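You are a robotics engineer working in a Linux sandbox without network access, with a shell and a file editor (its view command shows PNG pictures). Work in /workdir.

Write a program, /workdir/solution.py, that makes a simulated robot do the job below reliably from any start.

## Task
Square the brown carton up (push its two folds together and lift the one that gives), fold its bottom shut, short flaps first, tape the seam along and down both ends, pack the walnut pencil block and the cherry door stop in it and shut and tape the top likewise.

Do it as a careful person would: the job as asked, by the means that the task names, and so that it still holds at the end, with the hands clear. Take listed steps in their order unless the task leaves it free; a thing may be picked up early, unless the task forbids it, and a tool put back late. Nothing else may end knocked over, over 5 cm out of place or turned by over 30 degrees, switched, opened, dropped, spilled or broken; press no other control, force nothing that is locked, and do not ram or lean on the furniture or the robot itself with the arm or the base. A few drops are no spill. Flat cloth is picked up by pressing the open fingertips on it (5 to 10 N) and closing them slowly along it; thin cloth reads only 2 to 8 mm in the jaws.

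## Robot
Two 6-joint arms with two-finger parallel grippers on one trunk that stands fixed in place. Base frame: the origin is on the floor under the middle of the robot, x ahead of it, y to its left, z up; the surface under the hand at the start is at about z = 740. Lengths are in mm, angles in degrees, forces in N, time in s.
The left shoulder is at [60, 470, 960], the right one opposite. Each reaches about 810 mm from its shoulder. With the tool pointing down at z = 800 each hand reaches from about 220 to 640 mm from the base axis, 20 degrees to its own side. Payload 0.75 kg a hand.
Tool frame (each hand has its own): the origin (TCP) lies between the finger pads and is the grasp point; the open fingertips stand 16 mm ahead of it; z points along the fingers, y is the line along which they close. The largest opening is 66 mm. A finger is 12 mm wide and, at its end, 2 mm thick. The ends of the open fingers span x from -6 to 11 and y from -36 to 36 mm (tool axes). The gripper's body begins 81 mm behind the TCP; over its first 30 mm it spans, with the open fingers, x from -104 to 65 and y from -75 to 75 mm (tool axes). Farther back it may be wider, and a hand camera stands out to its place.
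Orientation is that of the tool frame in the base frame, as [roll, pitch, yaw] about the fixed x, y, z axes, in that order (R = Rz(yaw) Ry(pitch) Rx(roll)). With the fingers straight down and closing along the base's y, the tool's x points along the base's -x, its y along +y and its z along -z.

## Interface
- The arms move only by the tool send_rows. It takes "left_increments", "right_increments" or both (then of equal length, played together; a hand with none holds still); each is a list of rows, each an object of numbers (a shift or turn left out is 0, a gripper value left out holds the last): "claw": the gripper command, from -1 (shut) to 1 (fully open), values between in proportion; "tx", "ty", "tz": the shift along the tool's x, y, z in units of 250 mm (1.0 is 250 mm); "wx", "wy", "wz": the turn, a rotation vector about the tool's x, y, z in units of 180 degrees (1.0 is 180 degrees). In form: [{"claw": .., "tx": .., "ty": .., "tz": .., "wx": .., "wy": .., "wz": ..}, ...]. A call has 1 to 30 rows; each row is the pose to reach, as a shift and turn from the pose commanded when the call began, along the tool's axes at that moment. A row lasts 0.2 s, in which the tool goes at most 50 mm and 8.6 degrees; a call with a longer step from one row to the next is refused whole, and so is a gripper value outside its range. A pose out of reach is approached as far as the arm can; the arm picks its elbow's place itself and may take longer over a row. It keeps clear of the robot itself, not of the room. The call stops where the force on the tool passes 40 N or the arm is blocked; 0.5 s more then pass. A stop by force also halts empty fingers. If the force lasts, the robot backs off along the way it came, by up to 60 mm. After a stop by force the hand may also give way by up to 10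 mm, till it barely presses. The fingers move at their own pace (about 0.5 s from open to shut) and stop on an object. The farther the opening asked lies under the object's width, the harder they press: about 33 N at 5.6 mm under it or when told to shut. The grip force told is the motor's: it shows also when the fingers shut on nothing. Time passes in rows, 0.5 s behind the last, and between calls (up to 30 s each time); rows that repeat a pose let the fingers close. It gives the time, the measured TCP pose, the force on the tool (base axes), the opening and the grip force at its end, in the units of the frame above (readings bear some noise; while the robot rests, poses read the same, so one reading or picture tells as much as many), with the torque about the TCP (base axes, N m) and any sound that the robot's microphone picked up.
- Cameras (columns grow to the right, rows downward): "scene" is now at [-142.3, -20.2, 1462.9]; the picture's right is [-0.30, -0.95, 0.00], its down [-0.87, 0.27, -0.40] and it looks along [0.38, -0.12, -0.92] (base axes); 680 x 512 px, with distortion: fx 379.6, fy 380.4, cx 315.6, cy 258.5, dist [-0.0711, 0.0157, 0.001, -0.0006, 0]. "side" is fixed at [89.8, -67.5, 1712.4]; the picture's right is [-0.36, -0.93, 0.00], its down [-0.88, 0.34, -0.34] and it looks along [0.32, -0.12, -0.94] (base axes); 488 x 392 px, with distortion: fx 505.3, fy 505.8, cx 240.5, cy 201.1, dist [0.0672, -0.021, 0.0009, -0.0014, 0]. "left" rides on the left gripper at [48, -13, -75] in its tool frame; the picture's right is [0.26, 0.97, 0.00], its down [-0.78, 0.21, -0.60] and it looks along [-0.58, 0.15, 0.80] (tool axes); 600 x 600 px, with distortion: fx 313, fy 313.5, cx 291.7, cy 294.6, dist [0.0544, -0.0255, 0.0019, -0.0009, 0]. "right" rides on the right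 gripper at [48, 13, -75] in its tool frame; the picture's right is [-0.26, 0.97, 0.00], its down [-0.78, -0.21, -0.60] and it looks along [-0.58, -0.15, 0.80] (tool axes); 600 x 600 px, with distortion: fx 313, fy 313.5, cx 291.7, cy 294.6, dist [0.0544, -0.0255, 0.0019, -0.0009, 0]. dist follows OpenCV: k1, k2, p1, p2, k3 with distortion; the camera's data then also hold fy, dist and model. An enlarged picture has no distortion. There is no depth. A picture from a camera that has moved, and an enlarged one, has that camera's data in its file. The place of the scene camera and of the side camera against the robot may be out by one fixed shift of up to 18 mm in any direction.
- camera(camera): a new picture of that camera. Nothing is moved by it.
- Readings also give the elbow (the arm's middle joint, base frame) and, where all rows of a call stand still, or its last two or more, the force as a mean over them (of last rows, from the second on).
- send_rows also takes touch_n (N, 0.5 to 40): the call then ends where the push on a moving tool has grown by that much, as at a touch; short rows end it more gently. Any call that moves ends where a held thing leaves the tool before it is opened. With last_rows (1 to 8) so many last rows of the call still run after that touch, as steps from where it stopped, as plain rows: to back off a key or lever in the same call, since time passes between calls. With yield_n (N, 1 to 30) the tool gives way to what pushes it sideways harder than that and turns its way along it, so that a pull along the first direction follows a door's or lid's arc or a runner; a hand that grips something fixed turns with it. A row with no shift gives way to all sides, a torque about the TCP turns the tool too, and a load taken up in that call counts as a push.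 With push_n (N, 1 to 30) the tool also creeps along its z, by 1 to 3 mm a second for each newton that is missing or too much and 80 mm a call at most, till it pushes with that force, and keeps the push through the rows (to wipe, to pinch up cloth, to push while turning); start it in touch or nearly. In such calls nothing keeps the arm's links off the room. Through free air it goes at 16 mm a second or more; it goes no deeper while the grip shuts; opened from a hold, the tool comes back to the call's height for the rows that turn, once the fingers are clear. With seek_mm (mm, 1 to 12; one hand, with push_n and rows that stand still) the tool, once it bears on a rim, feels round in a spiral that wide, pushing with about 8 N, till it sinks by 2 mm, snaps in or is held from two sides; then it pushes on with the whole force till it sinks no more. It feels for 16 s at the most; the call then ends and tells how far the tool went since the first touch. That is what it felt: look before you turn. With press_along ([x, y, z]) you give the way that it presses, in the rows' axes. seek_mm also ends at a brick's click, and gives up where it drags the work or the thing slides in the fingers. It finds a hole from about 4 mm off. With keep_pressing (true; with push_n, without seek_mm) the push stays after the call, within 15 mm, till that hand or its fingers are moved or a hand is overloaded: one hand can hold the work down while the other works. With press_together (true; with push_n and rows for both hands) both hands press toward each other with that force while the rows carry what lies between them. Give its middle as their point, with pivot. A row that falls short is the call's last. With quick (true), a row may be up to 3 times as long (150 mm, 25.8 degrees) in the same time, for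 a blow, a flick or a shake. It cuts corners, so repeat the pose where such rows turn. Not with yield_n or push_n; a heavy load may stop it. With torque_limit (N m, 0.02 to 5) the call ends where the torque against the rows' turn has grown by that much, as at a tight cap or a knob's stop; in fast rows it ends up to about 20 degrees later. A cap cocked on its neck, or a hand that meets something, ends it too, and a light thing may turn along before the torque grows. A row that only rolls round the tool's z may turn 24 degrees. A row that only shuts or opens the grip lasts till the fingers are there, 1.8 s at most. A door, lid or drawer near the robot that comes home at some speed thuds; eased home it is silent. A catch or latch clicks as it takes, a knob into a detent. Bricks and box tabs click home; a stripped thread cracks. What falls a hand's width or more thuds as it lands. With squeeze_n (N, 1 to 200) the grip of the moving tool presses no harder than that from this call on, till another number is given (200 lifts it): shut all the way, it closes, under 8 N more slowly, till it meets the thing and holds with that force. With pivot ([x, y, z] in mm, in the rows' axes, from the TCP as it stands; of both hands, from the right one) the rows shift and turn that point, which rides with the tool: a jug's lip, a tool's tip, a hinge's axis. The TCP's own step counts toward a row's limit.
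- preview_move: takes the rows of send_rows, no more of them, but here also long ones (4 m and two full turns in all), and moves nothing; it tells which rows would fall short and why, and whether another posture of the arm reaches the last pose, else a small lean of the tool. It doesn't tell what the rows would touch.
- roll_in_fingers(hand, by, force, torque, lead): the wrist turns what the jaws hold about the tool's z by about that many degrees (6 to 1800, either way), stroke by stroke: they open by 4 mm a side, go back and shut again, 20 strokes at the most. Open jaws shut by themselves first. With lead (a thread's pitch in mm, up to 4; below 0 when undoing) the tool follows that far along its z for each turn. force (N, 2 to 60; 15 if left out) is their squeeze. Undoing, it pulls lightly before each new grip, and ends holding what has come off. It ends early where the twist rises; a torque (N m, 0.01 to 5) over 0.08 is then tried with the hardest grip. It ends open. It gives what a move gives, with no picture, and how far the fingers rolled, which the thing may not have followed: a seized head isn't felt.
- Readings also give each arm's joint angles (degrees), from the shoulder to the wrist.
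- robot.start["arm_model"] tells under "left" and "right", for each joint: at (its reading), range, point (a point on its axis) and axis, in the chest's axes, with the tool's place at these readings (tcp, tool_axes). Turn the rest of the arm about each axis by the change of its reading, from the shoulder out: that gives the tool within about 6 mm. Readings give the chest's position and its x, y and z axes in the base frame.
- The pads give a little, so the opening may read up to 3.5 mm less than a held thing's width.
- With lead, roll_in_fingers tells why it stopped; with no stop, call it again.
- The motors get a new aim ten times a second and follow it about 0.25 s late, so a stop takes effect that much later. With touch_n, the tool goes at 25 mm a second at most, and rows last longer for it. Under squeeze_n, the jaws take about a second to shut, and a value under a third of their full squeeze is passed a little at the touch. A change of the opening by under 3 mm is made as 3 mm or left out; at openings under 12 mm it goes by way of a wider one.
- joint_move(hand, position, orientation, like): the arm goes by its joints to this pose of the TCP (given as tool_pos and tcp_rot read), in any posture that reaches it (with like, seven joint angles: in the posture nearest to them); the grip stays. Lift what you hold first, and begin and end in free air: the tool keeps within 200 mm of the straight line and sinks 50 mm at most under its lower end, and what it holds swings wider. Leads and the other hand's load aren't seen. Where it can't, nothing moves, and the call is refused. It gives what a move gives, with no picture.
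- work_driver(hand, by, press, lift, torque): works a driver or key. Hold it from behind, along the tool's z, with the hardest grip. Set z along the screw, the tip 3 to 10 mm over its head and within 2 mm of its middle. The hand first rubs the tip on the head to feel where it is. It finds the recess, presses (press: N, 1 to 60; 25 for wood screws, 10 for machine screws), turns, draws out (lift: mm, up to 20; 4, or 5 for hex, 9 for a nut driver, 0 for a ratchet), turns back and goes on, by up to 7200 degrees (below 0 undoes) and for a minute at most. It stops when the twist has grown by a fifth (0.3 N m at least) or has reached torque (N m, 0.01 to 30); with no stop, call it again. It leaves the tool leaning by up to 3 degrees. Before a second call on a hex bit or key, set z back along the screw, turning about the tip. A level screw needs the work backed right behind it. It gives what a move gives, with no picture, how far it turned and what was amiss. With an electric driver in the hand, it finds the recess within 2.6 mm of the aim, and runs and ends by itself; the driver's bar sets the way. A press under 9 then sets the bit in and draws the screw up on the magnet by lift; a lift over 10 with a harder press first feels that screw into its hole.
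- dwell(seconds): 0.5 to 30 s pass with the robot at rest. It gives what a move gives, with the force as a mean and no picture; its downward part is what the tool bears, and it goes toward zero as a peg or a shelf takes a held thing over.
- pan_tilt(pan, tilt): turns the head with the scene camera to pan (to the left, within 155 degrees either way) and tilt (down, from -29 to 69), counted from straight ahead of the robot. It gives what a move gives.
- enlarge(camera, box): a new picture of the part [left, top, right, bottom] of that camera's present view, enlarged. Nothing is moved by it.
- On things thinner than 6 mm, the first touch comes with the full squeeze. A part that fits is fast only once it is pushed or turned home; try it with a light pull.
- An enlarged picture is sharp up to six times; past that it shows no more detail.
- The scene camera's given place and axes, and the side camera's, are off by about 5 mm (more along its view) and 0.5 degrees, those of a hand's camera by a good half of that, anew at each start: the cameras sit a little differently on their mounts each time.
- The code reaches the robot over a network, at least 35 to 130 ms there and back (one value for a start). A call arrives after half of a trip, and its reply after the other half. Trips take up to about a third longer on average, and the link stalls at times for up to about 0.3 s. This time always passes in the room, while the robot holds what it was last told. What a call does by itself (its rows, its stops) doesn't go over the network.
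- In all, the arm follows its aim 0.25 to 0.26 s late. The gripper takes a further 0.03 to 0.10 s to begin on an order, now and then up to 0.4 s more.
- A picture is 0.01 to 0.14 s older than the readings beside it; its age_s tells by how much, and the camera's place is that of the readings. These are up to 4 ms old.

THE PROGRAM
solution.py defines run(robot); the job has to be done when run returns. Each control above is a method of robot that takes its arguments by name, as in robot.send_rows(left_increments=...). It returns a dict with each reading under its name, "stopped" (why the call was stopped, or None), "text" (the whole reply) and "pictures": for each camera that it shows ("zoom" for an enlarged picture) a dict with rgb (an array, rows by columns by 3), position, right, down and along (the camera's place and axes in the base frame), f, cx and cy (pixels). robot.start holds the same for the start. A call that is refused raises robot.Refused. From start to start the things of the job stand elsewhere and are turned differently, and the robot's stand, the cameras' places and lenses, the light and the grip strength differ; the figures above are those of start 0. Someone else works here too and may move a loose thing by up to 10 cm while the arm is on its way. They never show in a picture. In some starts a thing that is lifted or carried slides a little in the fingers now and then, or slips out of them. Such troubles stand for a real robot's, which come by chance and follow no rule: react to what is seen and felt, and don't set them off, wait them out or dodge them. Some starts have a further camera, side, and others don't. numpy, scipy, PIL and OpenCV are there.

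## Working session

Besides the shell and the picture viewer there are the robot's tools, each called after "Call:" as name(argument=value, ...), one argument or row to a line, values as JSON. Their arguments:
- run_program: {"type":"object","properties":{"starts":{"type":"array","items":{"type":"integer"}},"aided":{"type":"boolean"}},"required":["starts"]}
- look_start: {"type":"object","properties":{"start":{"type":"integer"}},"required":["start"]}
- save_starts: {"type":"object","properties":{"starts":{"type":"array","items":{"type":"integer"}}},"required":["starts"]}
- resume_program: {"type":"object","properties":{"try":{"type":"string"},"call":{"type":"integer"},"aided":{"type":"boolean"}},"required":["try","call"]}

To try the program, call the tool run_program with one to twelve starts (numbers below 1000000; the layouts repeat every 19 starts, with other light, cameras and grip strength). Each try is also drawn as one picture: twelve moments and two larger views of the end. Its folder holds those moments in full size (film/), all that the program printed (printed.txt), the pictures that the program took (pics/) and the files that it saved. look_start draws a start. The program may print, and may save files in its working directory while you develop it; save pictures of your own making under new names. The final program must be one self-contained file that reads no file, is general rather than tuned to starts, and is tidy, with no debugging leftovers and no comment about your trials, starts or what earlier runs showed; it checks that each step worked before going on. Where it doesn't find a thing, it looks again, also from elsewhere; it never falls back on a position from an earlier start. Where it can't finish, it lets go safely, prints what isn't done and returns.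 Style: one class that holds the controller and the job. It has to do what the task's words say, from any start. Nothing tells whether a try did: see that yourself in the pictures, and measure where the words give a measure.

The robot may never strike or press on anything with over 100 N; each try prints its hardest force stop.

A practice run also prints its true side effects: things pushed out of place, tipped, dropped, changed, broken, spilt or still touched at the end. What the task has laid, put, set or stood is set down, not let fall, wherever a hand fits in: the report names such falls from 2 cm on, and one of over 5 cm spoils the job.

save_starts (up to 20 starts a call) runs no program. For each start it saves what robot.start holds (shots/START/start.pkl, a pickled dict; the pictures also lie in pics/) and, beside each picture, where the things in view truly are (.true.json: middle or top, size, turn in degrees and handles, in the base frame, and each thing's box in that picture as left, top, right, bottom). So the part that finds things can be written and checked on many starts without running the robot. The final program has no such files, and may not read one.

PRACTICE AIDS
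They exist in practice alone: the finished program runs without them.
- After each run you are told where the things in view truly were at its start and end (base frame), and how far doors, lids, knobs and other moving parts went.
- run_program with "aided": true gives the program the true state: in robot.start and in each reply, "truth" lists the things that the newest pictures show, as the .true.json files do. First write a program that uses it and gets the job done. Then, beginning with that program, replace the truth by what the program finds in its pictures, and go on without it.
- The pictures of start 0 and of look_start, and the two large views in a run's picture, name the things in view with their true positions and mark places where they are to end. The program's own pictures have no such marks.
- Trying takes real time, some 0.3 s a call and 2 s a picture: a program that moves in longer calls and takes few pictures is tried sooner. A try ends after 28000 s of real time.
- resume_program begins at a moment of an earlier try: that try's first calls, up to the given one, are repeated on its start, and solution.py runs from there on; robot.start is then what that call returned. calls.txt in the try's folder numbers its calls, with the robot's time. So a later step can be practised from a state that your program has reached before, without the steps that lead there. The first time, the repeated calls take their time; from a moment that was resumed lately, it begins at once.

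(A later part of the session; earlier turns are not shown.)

```bash
cd /workdir/dev; sed -n 1,260p core.py
```

```text
import math, json, pickle, warnings
warnings.simplefilter('ignore')
import numpy as np
import cv2
from PIL import Image
from scipy.spatial.transform import Rotation as Rot, Slerp

def unit(v):
    v=np.asarray(v,float); return v/np.linalg.norm(v)
def rpy2R(a): return Rot.from_euler('xyz',a,degrees=True).as_matrix()
def R2rpy(R): return Rot.from_matrix(R).as_euler('xyz',degrees=True)
def rot(axis,deg): return Rot.from_rotvec(unit(axis)*math.radians(deg)).as_matrix()
def frame(z,y=None,x=None):
    z=unit(z)
    if y is not None:
        y=np.asarray(y,float); y=unit(y-z*(y@z)); x=np.cross(y,z)
    else:
        x=np.asarray(x,float); x=unit(x-z*(x@z)); y=np.cross(z,x)
    return np.column_stack([x,y,z])
DOWN=frame([0,0,-1],[0,1,0])
UP=np.array([0,0,1.])
np.set_printoptions(precision=1,suppress=True,linewidth=200)

STATE=None
PREVIEW=False
class Count:
    def __init__(s,robot,n): s.__dict__.update(_r=robot,n=n)
    def __getattr__(s,k):
        f=getattr(s._r,k)
        if k in('start','Refused'): return f
        def g(**a):
            s.__dict__['n']+=1
            return f(**a)
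        return g
class Dev:
    def __init__(s,robot):
        s.robot=Count(robot,0); s.r=robot.start; s.truth={}
        s.cmd={}; s.v={}
        if STATE:
            import base64
            st=pickle.loads(base64.b64decode(STATE)); s.robot.__dict__['n']=st.pop('n'); s.__dict__.update(st)
            s.note(robot.start)
        else:
            s.note(robot.start)
            for h in('left','right'): s.cmd[h]=s.pose(h)
    def save(s,name):
        r={k:v for k,v in s.r.items() if k!='pictures'}
        pickle.dump(dict(n=s.robot.n,cmd=s.cmd,truth=s.truth,v=s.v,r=r),open(name+'.pkl','wb')); print('SAVED',name,s.robot.n)
    def note(s,r):
        if 'left_tool_pos' in r: s.r=r
        for l in r.get('text','').splitlines():
            if l.startswith('heard'): s.v['heard']=s.v.get('heard','')+l[6:]+('*' if r.get('pictures') else '')
        for o in r.get('truth',[]) or []: s.truth[o['name']]=o
        return r
    def pose(s,h): return np.array(s.r[h+'_tool_pos'],float),rpy2R(s.r[h+'_tcp_rot'])
    def jm(s,h,p,R,**k):
        r=s.note(s.robot.joint_move(hand=h,position=[float(v) for v in p],orientation=[float(v) for v in R2rpy(R)],**k))
        s.cmd[h]=(np.array(p,float),R)
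        if r['stopped']: print('JM stop',r['stopped']); s.cmd[h]=s.pose(h)
        return r
    def play(s,left=None,right=None,claw=None,**k):
        """left/right: lists of (p,R[,claw]) absolute rows"""
        paths={h:v for h,v in(('left',left),('right',right)) if v}
        n=max(len(v) for v in paths.values())
        for h in paths:
            if not s.check(h,paths[h]): raise RuntimeError('limit')
        for h in paths: paths[h]=list(paths[h])+[paths[h][-1]]*(n-len(paths[h]))
        for i in range(0,n,30):
            a={}
            for h,v in paths.items():
                p0,R0=s.cmd[h]; rows=[]
                for q in v[i:i+30]:
                    t=R0.T@(q[0]-p0)/250; w=Rot.from_matrix(R0.T@q[1]).as_rotvec()/math.pi
                    row=dict(tx=t[0],ty=t[1],tz=t[2],wx=w[0],wy=w[1],wz=w[2])
                    if len(q)>2 and q[2] is not None: row['claw']=q[2]
                    rows.append({a_:float(b) for a_,b in row.items()})
                a[h+'_increments']=rows
            if PREVIEW:
                t=s.robot.preview_move(**a)['text']
                if t and t!=s.v.get('oktext'): print('PREVIEW',t[:300])
                if t and 'oktext' not in s.v: s.v['oktext']=t
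            r=s.note(s.robot.send_rows(**a,**k))
            if not r['stopped'] and 'push_n' not in k and 'yield_n' not in k:
                for h,v in paths.items():
                    q=v[min(i+29,n-1)]
                    open('log.jsonl','a').write(json.dumps(dict(h=h,p=list(map(float,q[0])),R=q[1].tolist(),q=joints(r,h).tolist(),F=r[h+'_ft_force'],M=r[h+'_moment']))+'\n')
            if r['stopped']:
                print('STOP',r['stopped'][:90])
                for h in SH: s.cmd[h]=s.pose(h)
                return r
            for h,v in paths.items(): s.cmd[h]=(np.array(v[min(i+29,n-1)][0],float),v[min(i+29,n-1)][1])
        return r
    def line(s,a,b,v=35,w=7.5,n=None):
        d=np.linalg.norm(np.asarray(b[0])-a[0]); rv=Rot.from_matrix(a[1].T@b[1]).as_rotvec()
        n=n or max(1,math.ceil(d/v),math.ceil(math.degrees(np.linalg.norm(rv))/w))
        return [(a[0]+(np.asarray(b[0])-a[0])*t,a[1]@Rot.from_rotvec(rv*t).as_matrix()) for t in np.arange(1,n+1)/n]
    def path(s,h,pts,v=35,w=7.5):
        out=[];a=s.cmd[h]
        for b in pts:
            if not isinstance(b,tuple): b=(b,a[1])
            b=(np.array(b[0],float),b[1])
            out+=s.line(a,b,v,w); a=b
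        return out
    def go(s,h,*pts,v=35,w=7.5,claw=None,**k):
        P=[q+(claw,) for q in s.path(h,pts,v,w)]
        return s.play(**{h:P},**k)
    def go2(s,L,Rr,v=35,w=7.5,claw=None,**k):
        if not isinstance(L,tuple): L=(L,s.cmd['left'][1])
        if not isinstance(Rr,tuple): Rr=(Rr,s.cmd['right'][1])
        n=max(len(s.line(s.cmd['left'],L,v,w)),len(s.line(s.cmd['right'],Rr,v,w)))
        return s.play(left=[q+(claw,) for q in s.line(s.cmd['left'],L,n=n)],right=[q+(claw,) for q in s.line(s.cmd['right'],Rr,n=n)],**k)
    def grip(s,h,c,n=3,**k):
        return s.play(**{h:[s.cmd[h]+(c,)]*n},**k)
    def pic(s,cam,name=None,box=None):
        r=s.robot.camera(camera=cam) if box is None else s.robot.enlarge(camera=cam,box=[int(b) for b in box])
        s.note(r)
        p=list(r['pictures'].values())[0]
        if name:
            Image.fromarray(p['rgb']).save(name+'.png')
            json.dump(dict({k:(v.tolist() if hasattr(v,'tolist') else v) for k,v in p.items() if k!='rgb'},truth=r.get('truth'),read={k:v for k,v in s.r.items() if k.startswith(('left_','right_'))}),open(name+'.json','w'))
        return p
    def sync(s,h): s.flip(h,s.cmd[h],s.br(h))
    def br(s,h): return 1 if joints(s.r,h)[4]>0 else -1
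    def flip(s,h,b,br):
        q=ik(h,*b,br=br)
        if q is None or margin(h,q)<2: raise RuntimeError('unreachable %s %s %s'%(h,b[0],q))
        s.jm(h,*b,like=[float(v) for v in np.insert(q,2,0)])
        if s.br(h)!=br: raise RuntimeError('branch')
    def check(s,h,rows):
        for r_ in rows:
            q=ik(h,r_[0],r_[1],br=s.br(h))
            if q is None or margin(h,q)<2: print('LIMIT',h,r_[0],q); return False
            if plate(hand_pts(h,r_[0],r_[1],0))<8: print('PLATE',h,r_[0],plate(hand_pts(h,r_[0],r_[1],0))); return False
        return True
    def jrows(s,h,b,v=40,w=7.5):
        qa=ik(h,*s.cmd[h],br=s.br(h)); qb=ik(h,*b,br=s.br(h))
        if qb is None or margin(h,qb)<2: raise RuntimeError('unreachable %s %s %s'%(h,b[0],qb))
        n=1
        while True:
            rows=[fk(h,qa+(qb-qa)*t)[:2] for t in np.arange(n+1)/n]
            if all(np.linalg.norm(y[0]-x[0])<v and np.degrees(Rot.from_matrix(x[1].T@y[1]).magnitude())<w for x,y in zip(rows,rows[1:])) and np.abs(qb-qa).max()/n<12: return rows[1:]
            n+=1
    def mv(s,h,b,claw=None,br=None,**k):
        if br and br!=s.br(h):
            s.flip(h,b,br)
            return s.grip(h,claw) if claw is not None else None
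        return s.play(**{h:[q+(claw,) for q in s.jrows(h,b)]},**k)
    def mv2(s,L,Rr,claw=None,br=None,**k):
        for h,b in(('left',L),('right',Rr)):
            w=br
            if isinstance(br,list):
                P=[b]+[x[h=='right'] for x in br]; w=max((1,-1),key=lambda v:min(rate(h,P,v),25)+3*(v==s.br(h))); print('branch',h,w,round(rate(h,P,w)))
            if w and w!=s.br(h): s.flip(h,b,w)
        return s.play(left=[q+(claw,) for q in s.jrows('left',L)],right=[q+(claw,) for q in s.jrows('right',Rr)],**k)
    def tip(s,h,off=(2.5,0,16)):
        p,R=s.pose(h); return p+R@np.array(off,float)
    def show(s,tag='',hands=('left','right'),q=False):
        for h in hands:
            p,R=s.pose(h)
            print(tag,h[0],'t',s.r['clock'],'p',p,'dp',p-s.cmd[h][0],'dR',np.degrees(Rot.from_matrix(R@s.cmd[h][1].T).as_rotvec()),'F',s.r[h+'_ft_force'],'w',s.r[h+'_gripper_width'],*(['q',np.array(s.r[h+'_joint angles'])[[0,1,3,4,5,6]].round()] if q else []))
    def project(s,p,X):
        d=np.asarray(X,float)-p['position']; z=d@p['along']
        return np.array([p['cx']+p['f']*(d@p['right'])/z,p['cy']+p['f']*(d@p['down'])/z])
    def zoom(s,cam,X,half,name):
        p=s.pic(cam); u=s.project(p,X); H,W=p['rgb'].shape[:2]
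        hh=half*H/W
        u[0]=np.clip(u[0],half,W-half);u[1]=np.clip(u[1],hh,H-hh)
        return s.pic(cam,name,[u[0]-half,u[1]-hh,u[0]+half,u[1]+hh])
    def walls(s,tag=''):
        T=s.truth
        c=T.get('brown carton',{})
        print(tag,'t',s.r['clock'],'C',c.get('centre'),c.get('yaw'),c.get('tilt'),'W',[round(T.get('brown carton %s wall'%w,{'now':-999})['now']) for w in('left','right')],*[e[0].upper()+' '+str([round(T.get('brown carton %s %s flap'%(w,e),{'now':-999})['now']) for w in('left','right','front','back')]) for e in('bottom','top')])
def ori(head,elev,roll=0):
    a,e=math.radians(head),math.radians(elev)
    return frame([math.cos(e)*math.cos(a),math.cos(e)*math.sin(a),-math.sin(e)],[-math.sin(a),math.cos(a),0])@rot([0,0,1],roll)
def tcp(tip,R,off=(0,0,16)): return (np.array(tip,float)-R@np.array(off,float),R)
def camR(h):
    sg=1 if h=='right' else -1
    Rc=np.column_stack([[-0.26*sg,0.97,0],[-0.78,-0.21*sg,-0.6],[-0.58,-0.15*sg,0.8]]); U,_,V=np.linalg.svd(Rc)
    return U@V,np.array([48,13*sg,-75.])
def peek(d,h,target,R,dist,name,half=60,ray=(0.1,0,1)):
    Rc,pc=camR(h)
    p=np.array(target,float)-R@(pc+unit(ray)*dist)
    d.jm(h,p+[0,0,40],R); d.go(h,p); d.show(name,[h]); return d.zoom(h,target,half,name)
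def claw(w): return float(np.clip(w/33-1,-1,1))
def floor(d,h,tip,R,off,z0=752,thr=2.5):
    """lower until the reading stops following; returns the read tip height"""
    for z in np.arange(z0,725,-3.):
        d.go(h,tcp([tip[0],tip[1],z],R,off)); p,Rm=d.pose(h)
        if d.r[h+'_ft_force'][2]>7: break
    return (p+Rm@np.array(off,float))[2]
def Ry(a): c,s=math.cos(a),math.sin(a); return np.array([[c,0,s],[0,1,0],[-s,0,c]])
def Rz(a): c,s=math.cos(a),math.sin(a); return np.array([[c,-s,0],[s,c,0],[0,0,1]])
def Rx(a): c,s=math.cos(a),math.sin(a); return np.array([[1,0,0],[0,c,-s],[0,s,c]])
SH={'left':np.array([60,470,960.]),'right':np.array([60,-470,960.])}
MIR={'left':np.array([-1,1,1,-1,1,-1.]),'right':np.ones(6)}
TOOL=np.array([[0,0,1],[0,1,0],[-1,0,0.]])
def fk(h,q):
    a=np.radians(np.asarray(q,float)*MIR[h]); S=SH[h]
    R1=Rz(a[0]); R2=R1@Ry(a[1]); E=S+R2@[60,0,300]; R3=R2@Ry(a[2]-math.pi/2); W=E+R3@[300,0,0]
    R4=R3@Rx(a[3]); R5=R4@Ry(a[4]); R6=R5@Rx(a[5]); P=W+R6@[200,0,0]
    ax=np.array([UP,R1[:,1],R1[:,1],R3[:,0],R4[:,1],R5[:,0]])*MIR[h][:,None]; pt=np.array([S,S,E,W,W,W])
    J=np.vstack([np.cross(ax,P-pt).T,ax.T])
    return P,R6@TOOL,J,pt
def ik(h,p,R,near=None,br=1):
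    W=np.asarray(p,float)-200*R[:,2]-SH[h]; a0=math.atan2(W[1],W[0]); r=math.hypot(W[0],W[1]); D=math.hypot(r,W[2]); L=math.hypot(60,300)
    if D>L+299.5 or D<60: return None
    up=math.atan2(r,W[2])-math.acos((L*L+D*D-300**2)/(2*L*D)); a1=up-math.atan2(60,300)
    a2=(math.atan2(r-L*math.sin(up),W[2]-L*math.cos(up))-a1+1)%(2*math.pi)-1
    M=(Rz(a0)@Ry(a1+a2-math.pi/2)).T@R@TOOL.T
    b=math.acos(np.clip(M[0,0],-1,1)); out=[]
    for sg in(1,-1):
        out.append(np.degrees([a0,a1,a2,math.atan2(sg*M[1,0],-sg*M[2,0]),sg*b,math.atan2(sg*M[0,1],sg*M[0,2])])*MIR[h])
    return out[br<0] if near is None else min(out,key=lambda q:np.abs(q-near)[3:].sum())
def joints(r,h): return np.array(r[h+'_joint angles'])[[0,1,3,4,5,6]]
KQ=np.array([95,400,200,40,90,25.])
def give(h,p,R,F,near):
    """pose to command so that the tool at (p,R) pushes with F"""
    q=ik(h,p,R,near); J=fk(h,q)[2]
    P,Rn,_,_=fk(h,q+np.degrees(J[:3].T@np.asarray(F,float)/1000/KQ))
    return P,Rn
LO=np.array([-175,-104,2,-175,-105,-175.]);HI=np.array([175,70,178,175,126,175.])
def margin(h,q): return min((q-LO).min(),(HI-q).min(),abs(q[4])-5)
def gunpose(d,prior):
    from scipy.optimize import least_squares
    g=d.truth['red tape gun']; c=np.array(g['centre']); v=c-np.array(g['handles'][0])
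    def f(w):
        G=Rot.from_rotvec(w).as_matrix()@prior
        yw=(math.degrees(math.atan2(G[1,0],G[0,0]))-g['yaw']+180)%360-180
        return np.r_[G@[94,17,0]-v,2*(math.degrees(math.acos(np.clip(G[2,2],-1,1)))-g['tilt']),2*yw*math.hypot(G[0,0],G[1,0]),3*w]
    G=Rot.from_rotvec(least_squares(f,np.zeros(3)).x).as_matrix()@prior
    return c,G
class Gun:
    def __init__(s,d): s.d=d; s.S=d.v
    def fit(s):
        d,S=s.d,s.S
        p,R=d.pose('right'); gc,G=gunpose(d,R@S['Rt']); p,R=d.cmd['right']
        S['Rt']=R.T@G; S['nose']=R.T@(gc+G@[142,-51,0]-p)
    def show(s,tag):
        d,S=s.d,s.S
        p,R=d.pose('right'); gc,G=gunpose(d,R@S['Rt'])
        print(tag,'roller',gc+G@[142,-51,0],'axis',np.degrees(G[1:,2]),'al',round(math.degrees(math.asin(-G[1,0]))),'F',d.r['right_ft_force'],d.r['right_moment'],[k for k in d.r if 'sound' in k or 'hear' in k] or '')
    def at(s,X,al):
        Gw=rot(UP,s.S.get('yaw',0))@rot([1,0,0],-al)@np.column_stack([[0,0,-1],[0,-1,0],[-1,0,0]]); R=Gw@s.S['Rt'].T
        return (np.array(X,float)-R@s.S['nose'],R)
def cframe(d):
    c=np.array(d.truth['brown carton']['centre']); a=math.radians(d.truth['brown carton']['yaw']); u=np.array([math.cos(a),math.sin(a),0]); c[2]=0
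    w=np.array([-u[1],u[0],0]); return (lambda s,t,z:c+(s-105)*u+t*w+z*UP),u,math.degrees(a)
def ang(d,n): return d.truth['brown carton '+n]['now']
def boxpts(x,y,z,n=(2,2,2)):
    return np.array([[a,b,c] for a in np.linspace(*x,n[0]) for b in np.linspace(*y,n[1]) for c in np.linspace(*z,n[2])])
def hand_local(h,w):
    sg=1 if h=='right' else -1; P=[]
    for f in np.linspace(0,1,5):
        for s_ in(1,-1):
            P+=[[x,s_*(w/2+y),16-65*f] for x in(-6-24*f,11+19*f*f) for y in(6*f,2+25*f)]
    P=[np.array(P),boxpts((-20,20),(-77,77),(-100,-76),(2,7,2)),boxpts((-120,-65),(-25,25),(-137,-93),(3,3,2)),boxpts((40,65),(13*sg-12,13*sg+12),(-98,-75)),boxpts((-60,30),(-25,25),(-200,-110),(3,2,4))]
    return np.vstack(P)
def hand_pts(h,p,R,w): return hand_local(h,w)@R.T+p
def plate(P): return np.hypot(np.maximum(P[:,0]-185,0),np.maximum(P[:,2]-833,0)).min()
```

```bash
cd /workdir/dev; sed -n 260,520p core.py
```

```text
def plate(P): return np.hypot(np.maximum(P[:,0]-185,0),np.maximum(P[:,2]-833,0)).min()
def box(d):
    """true frame of the tube: middle of the walls, columns = along (left->right), axis (bottom->top), front->back"""
    T=d.truth; l,r,b=[T['brown carton %s wall'%k] for k in('left','right','back')]
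    u=unit(np.array(r['centre'])-l['centre']); w=-unit(l['axis']); w=unit(w-u*(w@u))
    return (np.array(l['centre'])+r['centre'])/2,np.column_stack([u,w,np.cross(u,w)])
def look(d,X=None):
    old=dict(d.truth)
    for c in('scene','side'): d.pic(c)
    T=d.truth; new=lambda k:k in T and T[k] is not old.get(k); L,Rw='brown carton left wall','brown carton right wall'
    for a,b,sg in((L,Rw,1),(Rw,L,-1)):
        if new(a) and not new(b) and abs(T[a]['now']-90)<8:
            c=np.array(T[a]['centre']); t=unit(np.array(T[a]['pivot'])-c); u=np.cross(t,T[a]['axis'])
            T[b]=dict(T[a],centre=list(c+u*213.5),pivot=list(c+u*213.5-75*t))
    if not(new(L) or new(Rw)): print('STALE')
def turn(d,O,u,F,zend,xend,t0=0,gam=34,W=66,sgn=1):
    u=unit([u[0],u[1],0]); w=np.cross(UP,u); g=math.radians(gam); m=(sgn*w-UP)/math.sqrt(2)
    def hand(h,O,phi,gap,F=0):
        s=1 if h=='left' else -1; z=s*u*math.cos(g)+m*math.sin(g); R=frame(z,x=m); Q=rot(u,-sgn*phi)
        p,R=tcp(O-s*u*(108.5+gap),Q@R,(11,0,16) if False else (-6,0,16))
        return give(h,p,R,s*u*F,ik(h,p,R,br=-1)) if F else (p,R)
    O=np.array(O,float); E=np.array([xend,O[1],zend])
    d.mv2(hand('left',O+[0,0,90],0,45),hand('right',O+[0,0,90],0,45),claw=claw(W),br=-1)
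    d.go2(hand('left',O,0,22),hand('right',O,0,22),v=20)
    e={h:d.pose(h)[0]-d.cmd[h][0] for h in SH}; print('err',e)
    def both(O,phi,gap,F=0): return [(p-e[h]*[1,0,1],R) for h in SH for p,R in [hand(h,O,phi,gap,F)]]
    d.go2(*both(O,0,0),v=5); d.go2(*both(O,0,0,F),v=5); d.show('clamp')
    top=np.array([(O[0]+xend)/2,O[1],905.])
    way=[(O+(top-O)*f,phi) for f,phi in((.25,0),(.5,6),(.75,18),(1,35),(1,55))]+[(top+(E-top)*f,phi) for f,phi in((.2,70),(.45,82),(.6,90))]
    for i,(X,phi) in enumerate(way):
        d.go2(*both(X,phi,0,F),v=12,w=4)
        if i in(0,4,7): look(d); print(phi,*box(d)[0:1],box(d)[1][:,1]*100,ang(d,'left wall'),d.r['left_ft_force'],d.r['right_ft_force'])
    d.go2(*both(E,90,0,F),v=5); look(d); print('down',box(d)[0],box(d)[1][:,1]*100); d.show()
    d.go2(*both(E,90,0,2),v=3); d.go2(*both(E,90,25),v=5); d.go2(*both(E+[0,0,60],90,70),v=20)
    look(d); print('free',box(d)[0],box(d)[1][:,1]*100); d.walls()

def rate(h,poses,br):
    Q=[ik(h,p,R,br=br) for p,R in poses]
    if any(q is None for q in Q): return -99
    Q=np.array(Q); U=np.degrees(np.unwrap(np.radians(Q),axis=0))
    return min(margin(h,q) for q in U)
def standup(d,end,goal,zfin):
    """pinch the upper flap at the near mouth, hang the tube, stand it at goal"""
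    look(d); O,B=box(d); u=unit([B[0,0],B[1,0],0]); w=np.cross(UP,u)
    zt=740+155; edge=O-w*(126 if end=='bottom' else 126); edge[2]=zt
    def R(b,u=u,g=22):
        w=np.cross(UP,u); b,g=math.radians(b),math.radians(g)
        return frame((w*math.cos(b)-UP*math.sin(b))*math.cos(g)-u*math.sin(g),-(w*math.sin(b)+UP*math.cos(b)))
    d.mv('right',tcp(edge-w*30+UP*50,R(22)),claw=1,br=1)
    d.go('right',tcp(edge-w*22+UP*6,R(22)),v=15); e=d.pose('right')[0]-d.cmd['right'][0]
    d.go('right',tcp(edge+w*34-UP*4-e,R(22)),v=10); d.show('in',['right'])
    p0=d.cmd['right'][0]
    d.play(right=[(p0+UP*10*f,R(22),1-2*f) for f in np.linspace(0.15,1,7)]+[(p0+UP*10,R(22),-1)]*2); d.show('shut',['right']); look(d); d.walls()
    if d.r['right_gripper_width']<1: raise RuntimeError('miss')
    g=np.array([goal[0],goal[1],0.]); U=np.array([0,-1.,0]); tip=d.cmd['right'][0]+16*R(22)[:,2]
    d.go('right',tcp([g[0]-60,(tip[1]+g[1])/2,985],R(50,unit(u+U))),tcp(g+[40,0,1005],R(75,U)),tcp(g+[77,0,995],R(90,U)),v=15,w=4); look(d); print('hang',box(d)[0],box(d)[1][:,1]*100); d.walls()
    dz=np.clip(box(d)[0][2]-zfin,0,40)
    d.go('right',d.cmd['right'][0]-UP*(dz+10),v=6); look(d); print('down',box(d)[0],box(d)[1][:,1]*100); d.show('',['right']); d.walls()
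    if end=='bottom':
        b=np.array(d.truth['brown carton back wall']['centre']); L=ori(-80,35)
        at=lambda y,z=885:tcp([b[0]-108,b[1]+108+y,z],L,(-6,0,16))
        d.mv('left',at(120,950),claw=-1); d.go('left',at(95),v=20); d.go('left',at(-45),v=8); look(d); d.walls('pushed')
        d.go('left',at(40),v=8); d.go('left',at(100,970)); look(d); d.walls('left off')
    d.grip('right',0.3); d.go('right',d.cmd['right'][0]+[0,-45,55],v=15); look(d); print('free',box(d)[0],box(d)[1]*100); d.walls()
def shortflaps(d,end,zh,tops):
    look(d); O,B=box(d); u=unit([B[0,0],B[1,0],0]); u=u if u[1]<0 else -u; hd=math.degrees(math.atan2(u[1],u[0]))
    def at(h,phi,r=50,gap=0):
        n=-u if h=='left' else u; a=math.radians(phi); D=-math.sin(a)*n+math.cos(a)*UP; N=math.cos(a)*n+math.sin(a)*UP
        R=ori(hd+(0 if h=='left' else 180),float(np.interp(phi,[90,140],[45,62])))
        off=min([(-6,0,16),(11,0,16)],key=lambda o:(R@o)@N)
        return tcp(np.array([O[0],O[1],zh])+105*n+r*D+(3.4+gap)*N,R,off)
    d.mv2(at('left',0,90,70),at('right',0,90,70),claw=claw(54),br=[(at('left',f),at('right',f)) for f in(0,45,90,120,150)]); d.go2(at('left',0,50,20),at('right',0,50,20),v=15)
    e={h:d.pose(h)[0]-d.cmd[h][0] for h in SH}; print(e)
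    def sweep(ph,gap=0):
        d.play(**{h:[(p-e[h],R) for f in ph for p,R in[at(h,f,np.interp(f,[90,140],[50,42]),gap)]] for h in SH})
    d.go2(*[(p-e[h],R) for h in SH for p,R in[at(h,0)]],v=6); last=0
    for top in tops:
        sweep(np.arange(last,top+1,5)); look(d); d.walls('bent %d'%top); print(d.r['left_ft_force'],d.r['right_ft_force'],d.pose('left')[0]-d.cmd['left'][0]-e['left'],d.pose('right')[0]-d.cmd['right'][0]-e['right']); d.zoom('scene',[O[0],O[1],920],90,'s%d'%top)
        if abs(ang(d,'left wall')-90)>30: raise RuntimeError('collapsed')
        last=max(0,top-70); sweep(np.arange(top,last-1,-5)); look(d); d.walls('rest')
    d.go2(d.cmd['left'][0]-u*50+UP*70,d.cmd['right'][0]+u*50+UP*70)

def corners(d,rhos,z=885):
    look(d); O,B=box(d); T=d.truth; a=unit(np.array(T['brown carton back wall']['centre'])-O)
    D=105*B[:,0]+75*a; D=unit([D[0],D[1],0]); D=D if D[1]<0 else -D; hd=math.degrees(math.atan2(D[1],D[0])); O[2]=z
    def at(r,dz=0): return tcp(O-r*D+dz*UP,ori(hd,32),(-6,0,16)),tcp(O+r*D+dz*UP,ori(hd+180,32),(-6,0,16))
    d.mv2(*at(215,90),claw=claw(42),br=[at(175),at(130),at(85)]); d.go2(*at(175),v=20); d.show()
    for r in rhos: d.go2(*at(r),v=6); look(d); d.walls(r)
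    d.go2(*at(170),v=6); d.go2(*at(215,90)); look(d); d.walls('rest')
def boxes(h,w):
    sg=1 if h=='right' else -1; B=[('rail',(-20,20),(-77,77),(-100,-76)),('d405',(-120,-65),(-25,25),(-137,-93)),('cube',(40,65),(13*sg-12,13*sg+12),(-98,-75)),('body',(-60,30),(-25,25),(-230,-100))]
    for f in(1/3,2/3,1):
        for s_ in(1,-1): B.append(('fing',(-6-20*f,11+14*f*f),tuple(sorted((s_*w/2,s_*(w/2+2+20*f)))),(16-65*f,16-65*(f-1/3))))
    return B
def cloud(B,step=12):
    return [(b[0],boxpts(*b[1:],[int((v[1]-v[0])/step)+2 for v in b[1:]])) for b in B]
def gap(A,pa,Ra,B,pb,Rb):
    best=(999,'')
    for na,P in cloud(A):
        Q=(P@Ra.T+pa-pb)@Rb
        for b in B:
            lo,hi=np.array(b[1:]).T; D=np.linalg.norm(np.maximum(np.maximum(lo-Q,Q-hi),0),axis=1).min()
            if D<best[0]: best=(round(D),na+'-'+b[0])
    return best
def hands_gap(L,Rr,wl=0,wr=0): return gap(boxes('left',wl),*L,boxes('right',wr),*Rr)
def upright(d):
    look(d); O,B=box(d); u=unit([B[0,0],B[1,0],0]); u=u if u[1]<0 else -u
    return np.array([O[0],O[1],0]),u,np.cross(UP,u),math.degrees(math.atan2(u[1],u[0]))
def longwall(d,O,w,side):
    b=np.array(d.truth['brown carton back wall']['centre']); b[2]=0
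    return b if (b-O)@w*side>0 else 2*O-b
def pinch(d,h,X,u,g=25):
    s=1 if h=='left' else -1; g=math.radians(g); z=-UP*math.cos(g)+s*u*math.sin(g)
    R=frame(z,x=s*u); a=tcp(X-z*75,R); b=tcp(X,R)
    br=max((1,-1),key=lambda v:rate(h,[a,b],v)); print('pinch',h,br,rate(h,[a,b],br))
    d.mv(h,a,claw=1,br=br); d.go(h,tcp(X-z*45,R),v=15); e=d.pose(h)[0]-d.cmd[h][0]; d.go(h,(b[0]-e,R),v=12); d.grip(h,-1,n=4); d.show('pinched',[h])
def shortpose(h,H,n,phi,r,gap=0,skew=0,elev=None):
    a=math.radians(phi); D=-math.sin(a)*n+math.cos(a)*UP; N=math.cos(a)*n+math.sin(a)*UP
    R=ori(math.degrees(math.atan2(-n[1],-n[0]))+skew,elev or float(np.interp(phi,[90,140],[45,62])))
    return tcp(H+r*D+(3.4+gap)*N,R,min([(-6,0,16),(11,0,16)],key=lambda o:(R@o)@N))
def pinchfold(d,tops,zh=912.5):
    O,u,w,hd=upright(d); T=d.truth; l=np.array(T['brown carton left wall']['centre']); l[2]=zh
    if (l-O)@u>0: l[:2]=2*O[:2]-l[:2]
    b=longwall(d,O,w,1); a=unit(b-O); n=np.cross(UP,a); H=l-n*1.7+a*18; g=math.radians(8)
    def at(phi,r=42):
        f=math.radians(phi); D=-math.sin(f)*n+math.cos(f)*UP; N=math.cos(f)*n+math.sin(f)*UP
        return tcp(H+r*D+1.7*N,frame(-D*math.cos(g)+a*math.sin(g),x=-a))
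    P=[at(0,100),at(0),at(25),at(50)]; br=max((1,-1),key=lambda v:rate('right',P,v)); print('pinchfold',br,rate('right',P,br))
    d.mv('right',P[0],claw=1,br=br); d.go('right',at(0,85)); e=d.pose('right')[0]-d.cmd['right'][0]
    f=lambda *x:(at(*x)[0]-e,at(*x)[1])
    d.go('right',f(0),v=12); d.grip('right',-1,n=4); d.show('pinched',['right']); last=0
    for top in tops:
        d.play(right=[(f(x)[0]-UP*3,f(x)[1]) for x in np.arange(last,top+1,3)]); last=top; look(d); d.walls(top); d.show('',['right']); print(d.r['right_moment'])
    d.zoom('scene',O+UP*920,100,'pf')
    d.grip('right',0.6); d.go('right',f(last-12,60),f(last-12,115),v=10); look(d); d.walls('rest')
def sides(d,zs=912.5):
    """hinge middles and outward normals: S1,S2 short (S1 toward +y/+x), L1,L2 long"""
    look(d); O,B=box(d); O=O*[1,1,0]; u=unit(B[:,0]*[1,1,0]); a=unit((np.array(d.truth['brown carton back wall']['centre'])-O)*[1,1,0])
    if u@[.5,1,0]<0: u=-u
    w=np.cross(UP,u); a=a if a@w>0 else -a; n=np.cross(a,UP)
    return dict(O=O,u=u,w=w,S1=(O+105*u+zs*UP,n),S2=(O-105*u+zs*UP,-n),L1=(O+75*a+(zs+3.5)*UP,w),L2=(O-75*a+(zs+3.5)*UP,-w))
def flapdirs(n,phi):
    f=math.radians(phi); return -math.sin(f)*n+math.cos(f)*UP,math.cos(f)*n+math.sin(f)*UP
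def pinchfold(d,h,H,n,top,gs=(0,10,-10,20,-20),off=0):
    def at(phi,r,g,s):
        a=s*np.cross(n,UP); D,N=flapdirs(n,phi); g=math.radians(g)
        return tcp(H+r*D+1.7*N+a*(18+off),frame(-D*math.cos(g)+a*math.sin(g),x=-a))
    sc=lambda g,s,br:min(20,rate(h,[at(0,100,g,s),at(0,42,g,s),at(top/2,42,g,s),at(top,42,g,s),at(top-15,115,g,s)],br))-abs(g-8)*.2+3*(br==d.br(h))
    g,s,br=max(((g,s,br) for g in(0,8,16,24) for s in(1,-1) for br in(1,-1)),key=lambda c:sc(*c)); print('pinchfold',g,s,br,sc(g,s,br))
    d.mv(h,at(0,100,g,s),claw=1,br=br); d.go(h,at(0,85,g,s)); e=d.pose(h)[0]-d.cmd[h][0]
    f=lambda *x:(at(*x,g,s)[0]-e,at(*x,g,s)[1])
    d.go(h,f(0,42),v=12); d.grip(h,-1,n=4); d.show('pinched',[h])
    d.play(**{h:[(f(x,42)[0]-UP*3,f(x,42)[1]) for x in np.arange(0,top+1,3)]+[(f(x,42)[0]-UP*3,f(x,42)[1]) for x in np.arange(top,top-28,-4)]}); look(d); d.walls(top)
    d.grip(h,0.3); d.go(h,f(top-30,115),v=15); look(d); d.walls('rest')
def pushpose(H,n,phi,r,gap,R,W=0):
    D,N=flapdirs(n,phi); off=min([(x,y,16) for x in(-6,11) for y in(-W/2-2,W/2+2)],key=lambda o:(R@o)@N)
    return tcp(H+r*D+(3.4+gap)*N,R,(off[0],0,16))
def hd(v): return math.degrees(math.atan2(v[1],v[0]))
def carry(d,h,S,key,goal,dyaw):
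    H,n=S[key]; O=S['O']; goal=np.array([goal[0],goal[1],0.])
    def at(t,r,g,s):
        a=s*np.cross(n,UP); g=math.radians(g); p,R=tcp(H+r*UP+1.7*n,frame(-UP*math.cos(g)+a*math.sin(g),x=-a)); Q=rot(UP,dyaw*t)
        return (O+(goal-O)*t+Q@(p-O),Q@R)
    sc=lambda g,s,br:min(20,rate(h,[at(0,100,g,s),at(0,42,g,s),at(.5,42,g,s),at(1,42,g,s),at(1,105,g,s)],br))-abs(g)*.1+3*(br==d.br(h))
    g,s,br=max(((g,s,br) for g in(-16,-8,0,8,16,24) for s in(1,-1) for br in(1,-1)),key=lambda c:sc(*c)); print('carry',g,s,br,sc(g,s,br))
    d.mv(h,at(0,105,g,s),claw=claw(45),br=br); d.go(h,at(0,88,g,s)); e=d.pose(h)[0]-d.cmd[h][0]
    f=lambda *x:(at(*x,g,s)[0]-e,at(*x,g,s)[1])
    d.go(h,f(0,42),v=12); d.grip(h,-1,n=4); d.show('pinched',[h])
    d.go(h,*[f(t,47) for t in np.linspace(0,1,7)],f(1,43),v=12,w=4); d.grip(h,claw(40)); d.go(h,f(1,110),v=20)
def pushpair(d,K,steps,r=((45,90),(58,48)),W=30,el=((45,100),(40,58)),start=0,skew=(0,0)):
    def at(h,phi,gap=0):
        H,n=K[h]; return pushpose(H,n,phi,np.interp(phi,*r),gap,ori(hd(-n)+skew[h=='right'],np.interp(phi,*el)))
    d.mv2(at('left',start,90),at('right',start,90),claw=claw(W),br=[(at('left',f),at('right',f)) for f in(start,60,90,max(steps))]); d.go2(at('left',start,20),at('right',start,20),v=15)
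    e={h:d.pose(h)[0]-d.cmd[h][0] for h in SH}; print(e); d.v['e']=e
    def sweep(ph): d.play(**{h:[(p-e[h],R) for f in ph for p,R in[at(h,f)]] for h in SH})
    last=start-10
    for top in steps:
        sweep(np.linspace(last,top,int(abs(top-last)/5)+1)); rep(d,'bent %d'%top); last=top
        if d.r['stopped'] or abs(ang(d,'left wall')-90)>25: raise RuntimeError('collapsed')
    return at
def seam(d,z=916):
    """P(s,t,z): s toward the near end, t toward the left side (flap A)"""
    look(d); O,B=box(d); O=O*[1,1,0]; u=unit(B[:,0]*[1,1,0]); u=u if u[0]<0 else -u; w=np.cross(u,UP)
    return (lambda s,t,h:O+s*u+t*w+(z+h)*UP),u,w
def arc(r,phi,half,th=3.4,z0=0):
    f=math.radians(phi); return half-r*math.sin(f)+th*math.cos(f),z0+r*math.cos(f)+th*math.sin(f)
def settle(d,h,goal,n=2,mask=(1,1,1),v=10):
    for i in range(n):
        e=(goal[0]-d.pose(h)[0])*mask
        if np.abs(e).max()<1.2: break
        d.go(h,(d.cmd[h][0]+np.clip(e,-15,15),goal[1]),v=v)
    return d.cmd[h][0]-goal[0]
def rep(d,tag):
    look(d); T=d.truth; O,B=box(d)
    print(tag,'t',d.r['clock'],O,round(hd(B[:,0])),'W',round(ang(d,'left wall')),*[[round(ang(d,'%s %s flap'%(w,e))) for w in('left','right','front','back')] for e in('bottom','top')],*[np.array(d.r[h+'_ft_force']).round() for h in SH],*[(d.pose(h)[0]-d.cmd[h][0]).round() for h in SH],d.r['right_gripper_width'])
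def jgo(d,h,qb,n):
    qa=ik(h,*d.cmd[h],br=d.br(h))
    for t in np.arange(1,n+1)/n:
        q=qa+(qb-qa)*t; p,R=fk(h,q)[:2]; d.jm(h,p,R,like=[float(v) for v in np.insert(q,2,0)])
def takegun(d):
    d.pic('scene'); g=d.truth['red tape gun']; gc=np.array(g['centre']); P=gc+rot(UP,g['yaw'])@[-56,-17,0]; P[2]=740+16+7
    def Rof(sk): return rot(UP,g['yaw']+sk+180)@DOWN
    sk=max((0,-6,6,-12,12),key=lambda k:min(10,175-abs(ik('right',P,Rof(k))[5]))-abs(k)*.1); Rg=Rof(sk); G=rot(UP,g['yaw']+sk); turn=np.sign(ik('right',P,Rg)[5]); print('skew',sk,ik('right',P,Rg))
    d.mv('right',(P+[0,0,130],Rg),claw=claw(56),br=1); d.go('right',P+[0,0,45],v=20); e=settle(d,'right',(P+[0,0,45],Rg))
    d.go('right',P+e,v=10); d.grip('right',-1,n=5); d.show('gun',['right'])
    N=G@[209,-34,-23]; y=G[:,1]
    def up(a): Q=rot(y,a); return (np.r_[P[:2],740-(Q@N)[2]]+e+UP*3+[.4*a,.4*a,0],rot(UP,turn*1.1*a)@Q@Rg)
    d.v['Rt']=Rg.T@G; d.v['nose']=Rg.T@G@[198,-34,6]
    d.go('right',*[up(a) for a in range(5,56,5)],v=12,w=4); p,R=d.cmd['right']; d.go('right',p+UP*60,v=12); d.pic('scene'); d.pic('right'); Gun(d).show('raised')
def gunat(d,X,al,trav):
    Gw=rot(np.cross(UP,trav),al)@np.column_stack([-UP,-trav,np.cross(UP,trav)]); R=Gw@d.v['Rt'].T
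    return (np.array(X,float)-R@d.v['nose'],R)
def gunrep(d,tag,P,u,w):
    look(d); d.pic('right'); p,R=d.pose('right'); gc,G=gunpose(d,R@d.v['Rt']); X=gc+G@[142,-51,0]-P(0,0,0); O,B=box(d); O=O-P(0,0,-50)
    print(tag,'t',d.r['clock'],'roller',np.array([X@u,X@w,X[2]]),'axis',np.degrees([G[:,2]@u,G[2,2]]),'al',round(math.degrees(math.asin(-G[:,0]@u))),'box',np.array([O@u,O@w,O[2]]),[round(ang(d,k+' bottom flap')) for k in('front','back')],'F',np.array([u,w,UP])@d.r['right_ft_force'],np.array([u,w,UP])@d.r['left_ft_force'],[k for k in d.truth if 'tape' in k and 'gun' not in k],d.v.pop('heard',''))
def roller(d,P,u,w,tag=None):
    d.pic('scene'); d.pic('right'); p,R=d.pose('right'); gc,G=gunpose(d,R@d.v['Rt']); X=gc+G@[142,-51,0]; M=np.array([u,w,UP]); Y=M@(X-P(0,0,0))
    L=M@(X-p); m=M@d.r['right_moment']
    if tag is not None: print(tag,'roller',Y,'axis',np.degrees([G[:,2]@u,G[2,2]]),'al',round(math.degrees(math.asin(-G[:,0]@u))),'lever',L.round(),'F',M@d.r['right_ft_force'],'M',m*10,d.r['right_gripper_width'],d.v.pop('heard',''))
    return Y
def press(d,F,hands,n=4):
    for i in range(n):
        e={h:np.clip((F-d.r[h+'_ft_force'][2])/1.1,-6,12) for h in hands}
        if max(abs(v) for v in e.values())<2.5: break
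        d.play(**{h:d.path(h,[d.cmd[h][0]-UP*e[h]],v=5) for h in hands})
def turn2(d,goal,dpsi,z):
    look(d); O,B=box(d); O=O*[1,1,0]; u=unit(B[:,0]*[1,1,0]); w=np.cross(UP,u); goal=np.array([*goal,0.])
    C=[a*u+b*w for a in(-85,0,85) for b in(-52,0,52) if a or b]; want=rot(UP,103-dpsi/2)[:,0]
    r=max(C,key=lambda v:unit(v)@want+np.linalg.norm(v)/1500); Rs={'left':ori(-68,42),'right':ori(50,55)}
    def at(t,h): return [tcp(O+(goal-O)*t+sg*rot(UP,dpsi*t)@r+UP*(z+h),Rs[k],(11,0,16)) for k,sg in(('left',1),('right',-1))]
    d.mv2(*at(0,60),claw=-1,br=1); d.go2(*at(0,22),v=15); e=[d.pose(h)[0]-d.cmd[h][0] for h in SH]
    d.go2(*[(p-x,R) for (p,R),x in zip(at(0,-6),e)],v=7); press(d,9,SH); e=[d.cmd[h][0]-q[0] for h,q in zip(SH,at(0,0))]
    T=np.linspace(0,1,25)[1:]; d.play(**{h:[(at(t,0)[i][0]+e[i],Rs[h]) for t in T] for i,h in enumerate(SH)}); rep(d,'turned')
    d.go2(*[d.cmd[h][0]+UP*90 for h in SH],v=15); rep(d,'free')
def inline(d):
    d.pic('scene'); g=d.truth['red tape gun']; gc=np.array(g['centre']); G=rot(UP,g['yaw']); R=ori(g['yaw'],90,0)
    tip=gc+G@[-87,-17,0]; tip[2]=748; P,R=tcp(tip,R,(2.5,0,16)); d.v['Rt']=R.T@G
    d.mv('right',(P+UP*130,R),claw=claw(56),br=1); d.go('right',P+UP*50,v=20); e=settle(d,'right',(P+UP*50,R))
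    d.go('right',P+e,v=10); d.grip('right',-1,n=5); X=P+UP*300+G@[20,0,0]; d.go('right',X,v=15); E=90
    for i in range(4):
        d.pic('scene'); d.pic('right'); Gun(d).fit(); T=d.v['Rt']; rel=math.degrees(math.atan2(T[0,0],T[2,0])); print('rel',E,rel)
        if abs(rel)<3: break
        E+=rel; d.go('right',(X,ori(g['yaw'],E)),w=4)
def swivel(d,goal,dpsi,z,sq=8):
    """one stroke; returns the angle it tried"""
    look(d); O,B=box(d); O=O*[1,1,0]; a=hd(B[:,0]); goal=np.array([*goal,0.]); C=[]
    for k in range(4):
        f=(a+90*k)%360
        if 52<=f<=152: C.append((abs(np.clip(f+dpsi,55,150)-f)-.01*abs(f-100),f,np.clip(f+dpsi,55,150),108.5 if k%2==0 else 78.5))
    _,f0,f1,half=max(C)
    def at(t,gap,h=0):
        f=f0+(f1-f0)*t; n=rot(UP,f)[:,0]; X=O+(goal-O)*t+UP*(z+h)
        return [tcp(X+n*(half+gap),ori(-72+.45*(f-108),49),(-6,0,16)),tcp(X-n*(half+gap),ori(50+.55*(f-50),42),(-6,0,16))]
    d.mv2(*at(0,30,95),claw=-1,br=1); d.go2(*at(0,22),v=20); e=[d.pose(h)[0]-d.cmd[h][0] for h in SH]
    f=lambda *a:[(p-x,R) for (p,R),x in zip(at(*a),e)]
    d.go2(*f(0,-sq),v=6)
    if d.r['stopped']: raise RuntimeError('stop')
    rep(d,'clamp'); T=np.linspace(0,1,25)[1:]; d.play(**{h:[f(t,-sq)[i] for t in T] for i,h in enumerate(SH)}); rep(d,'turned %d'%(f1-f0))
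    d.go2(*f(1,22),v=6); d.go2(*f(1,35,120),v=25); rep(d,'free'); O,B=box(d)
    return (hd(B[:,0])-a+180)%360-180
```

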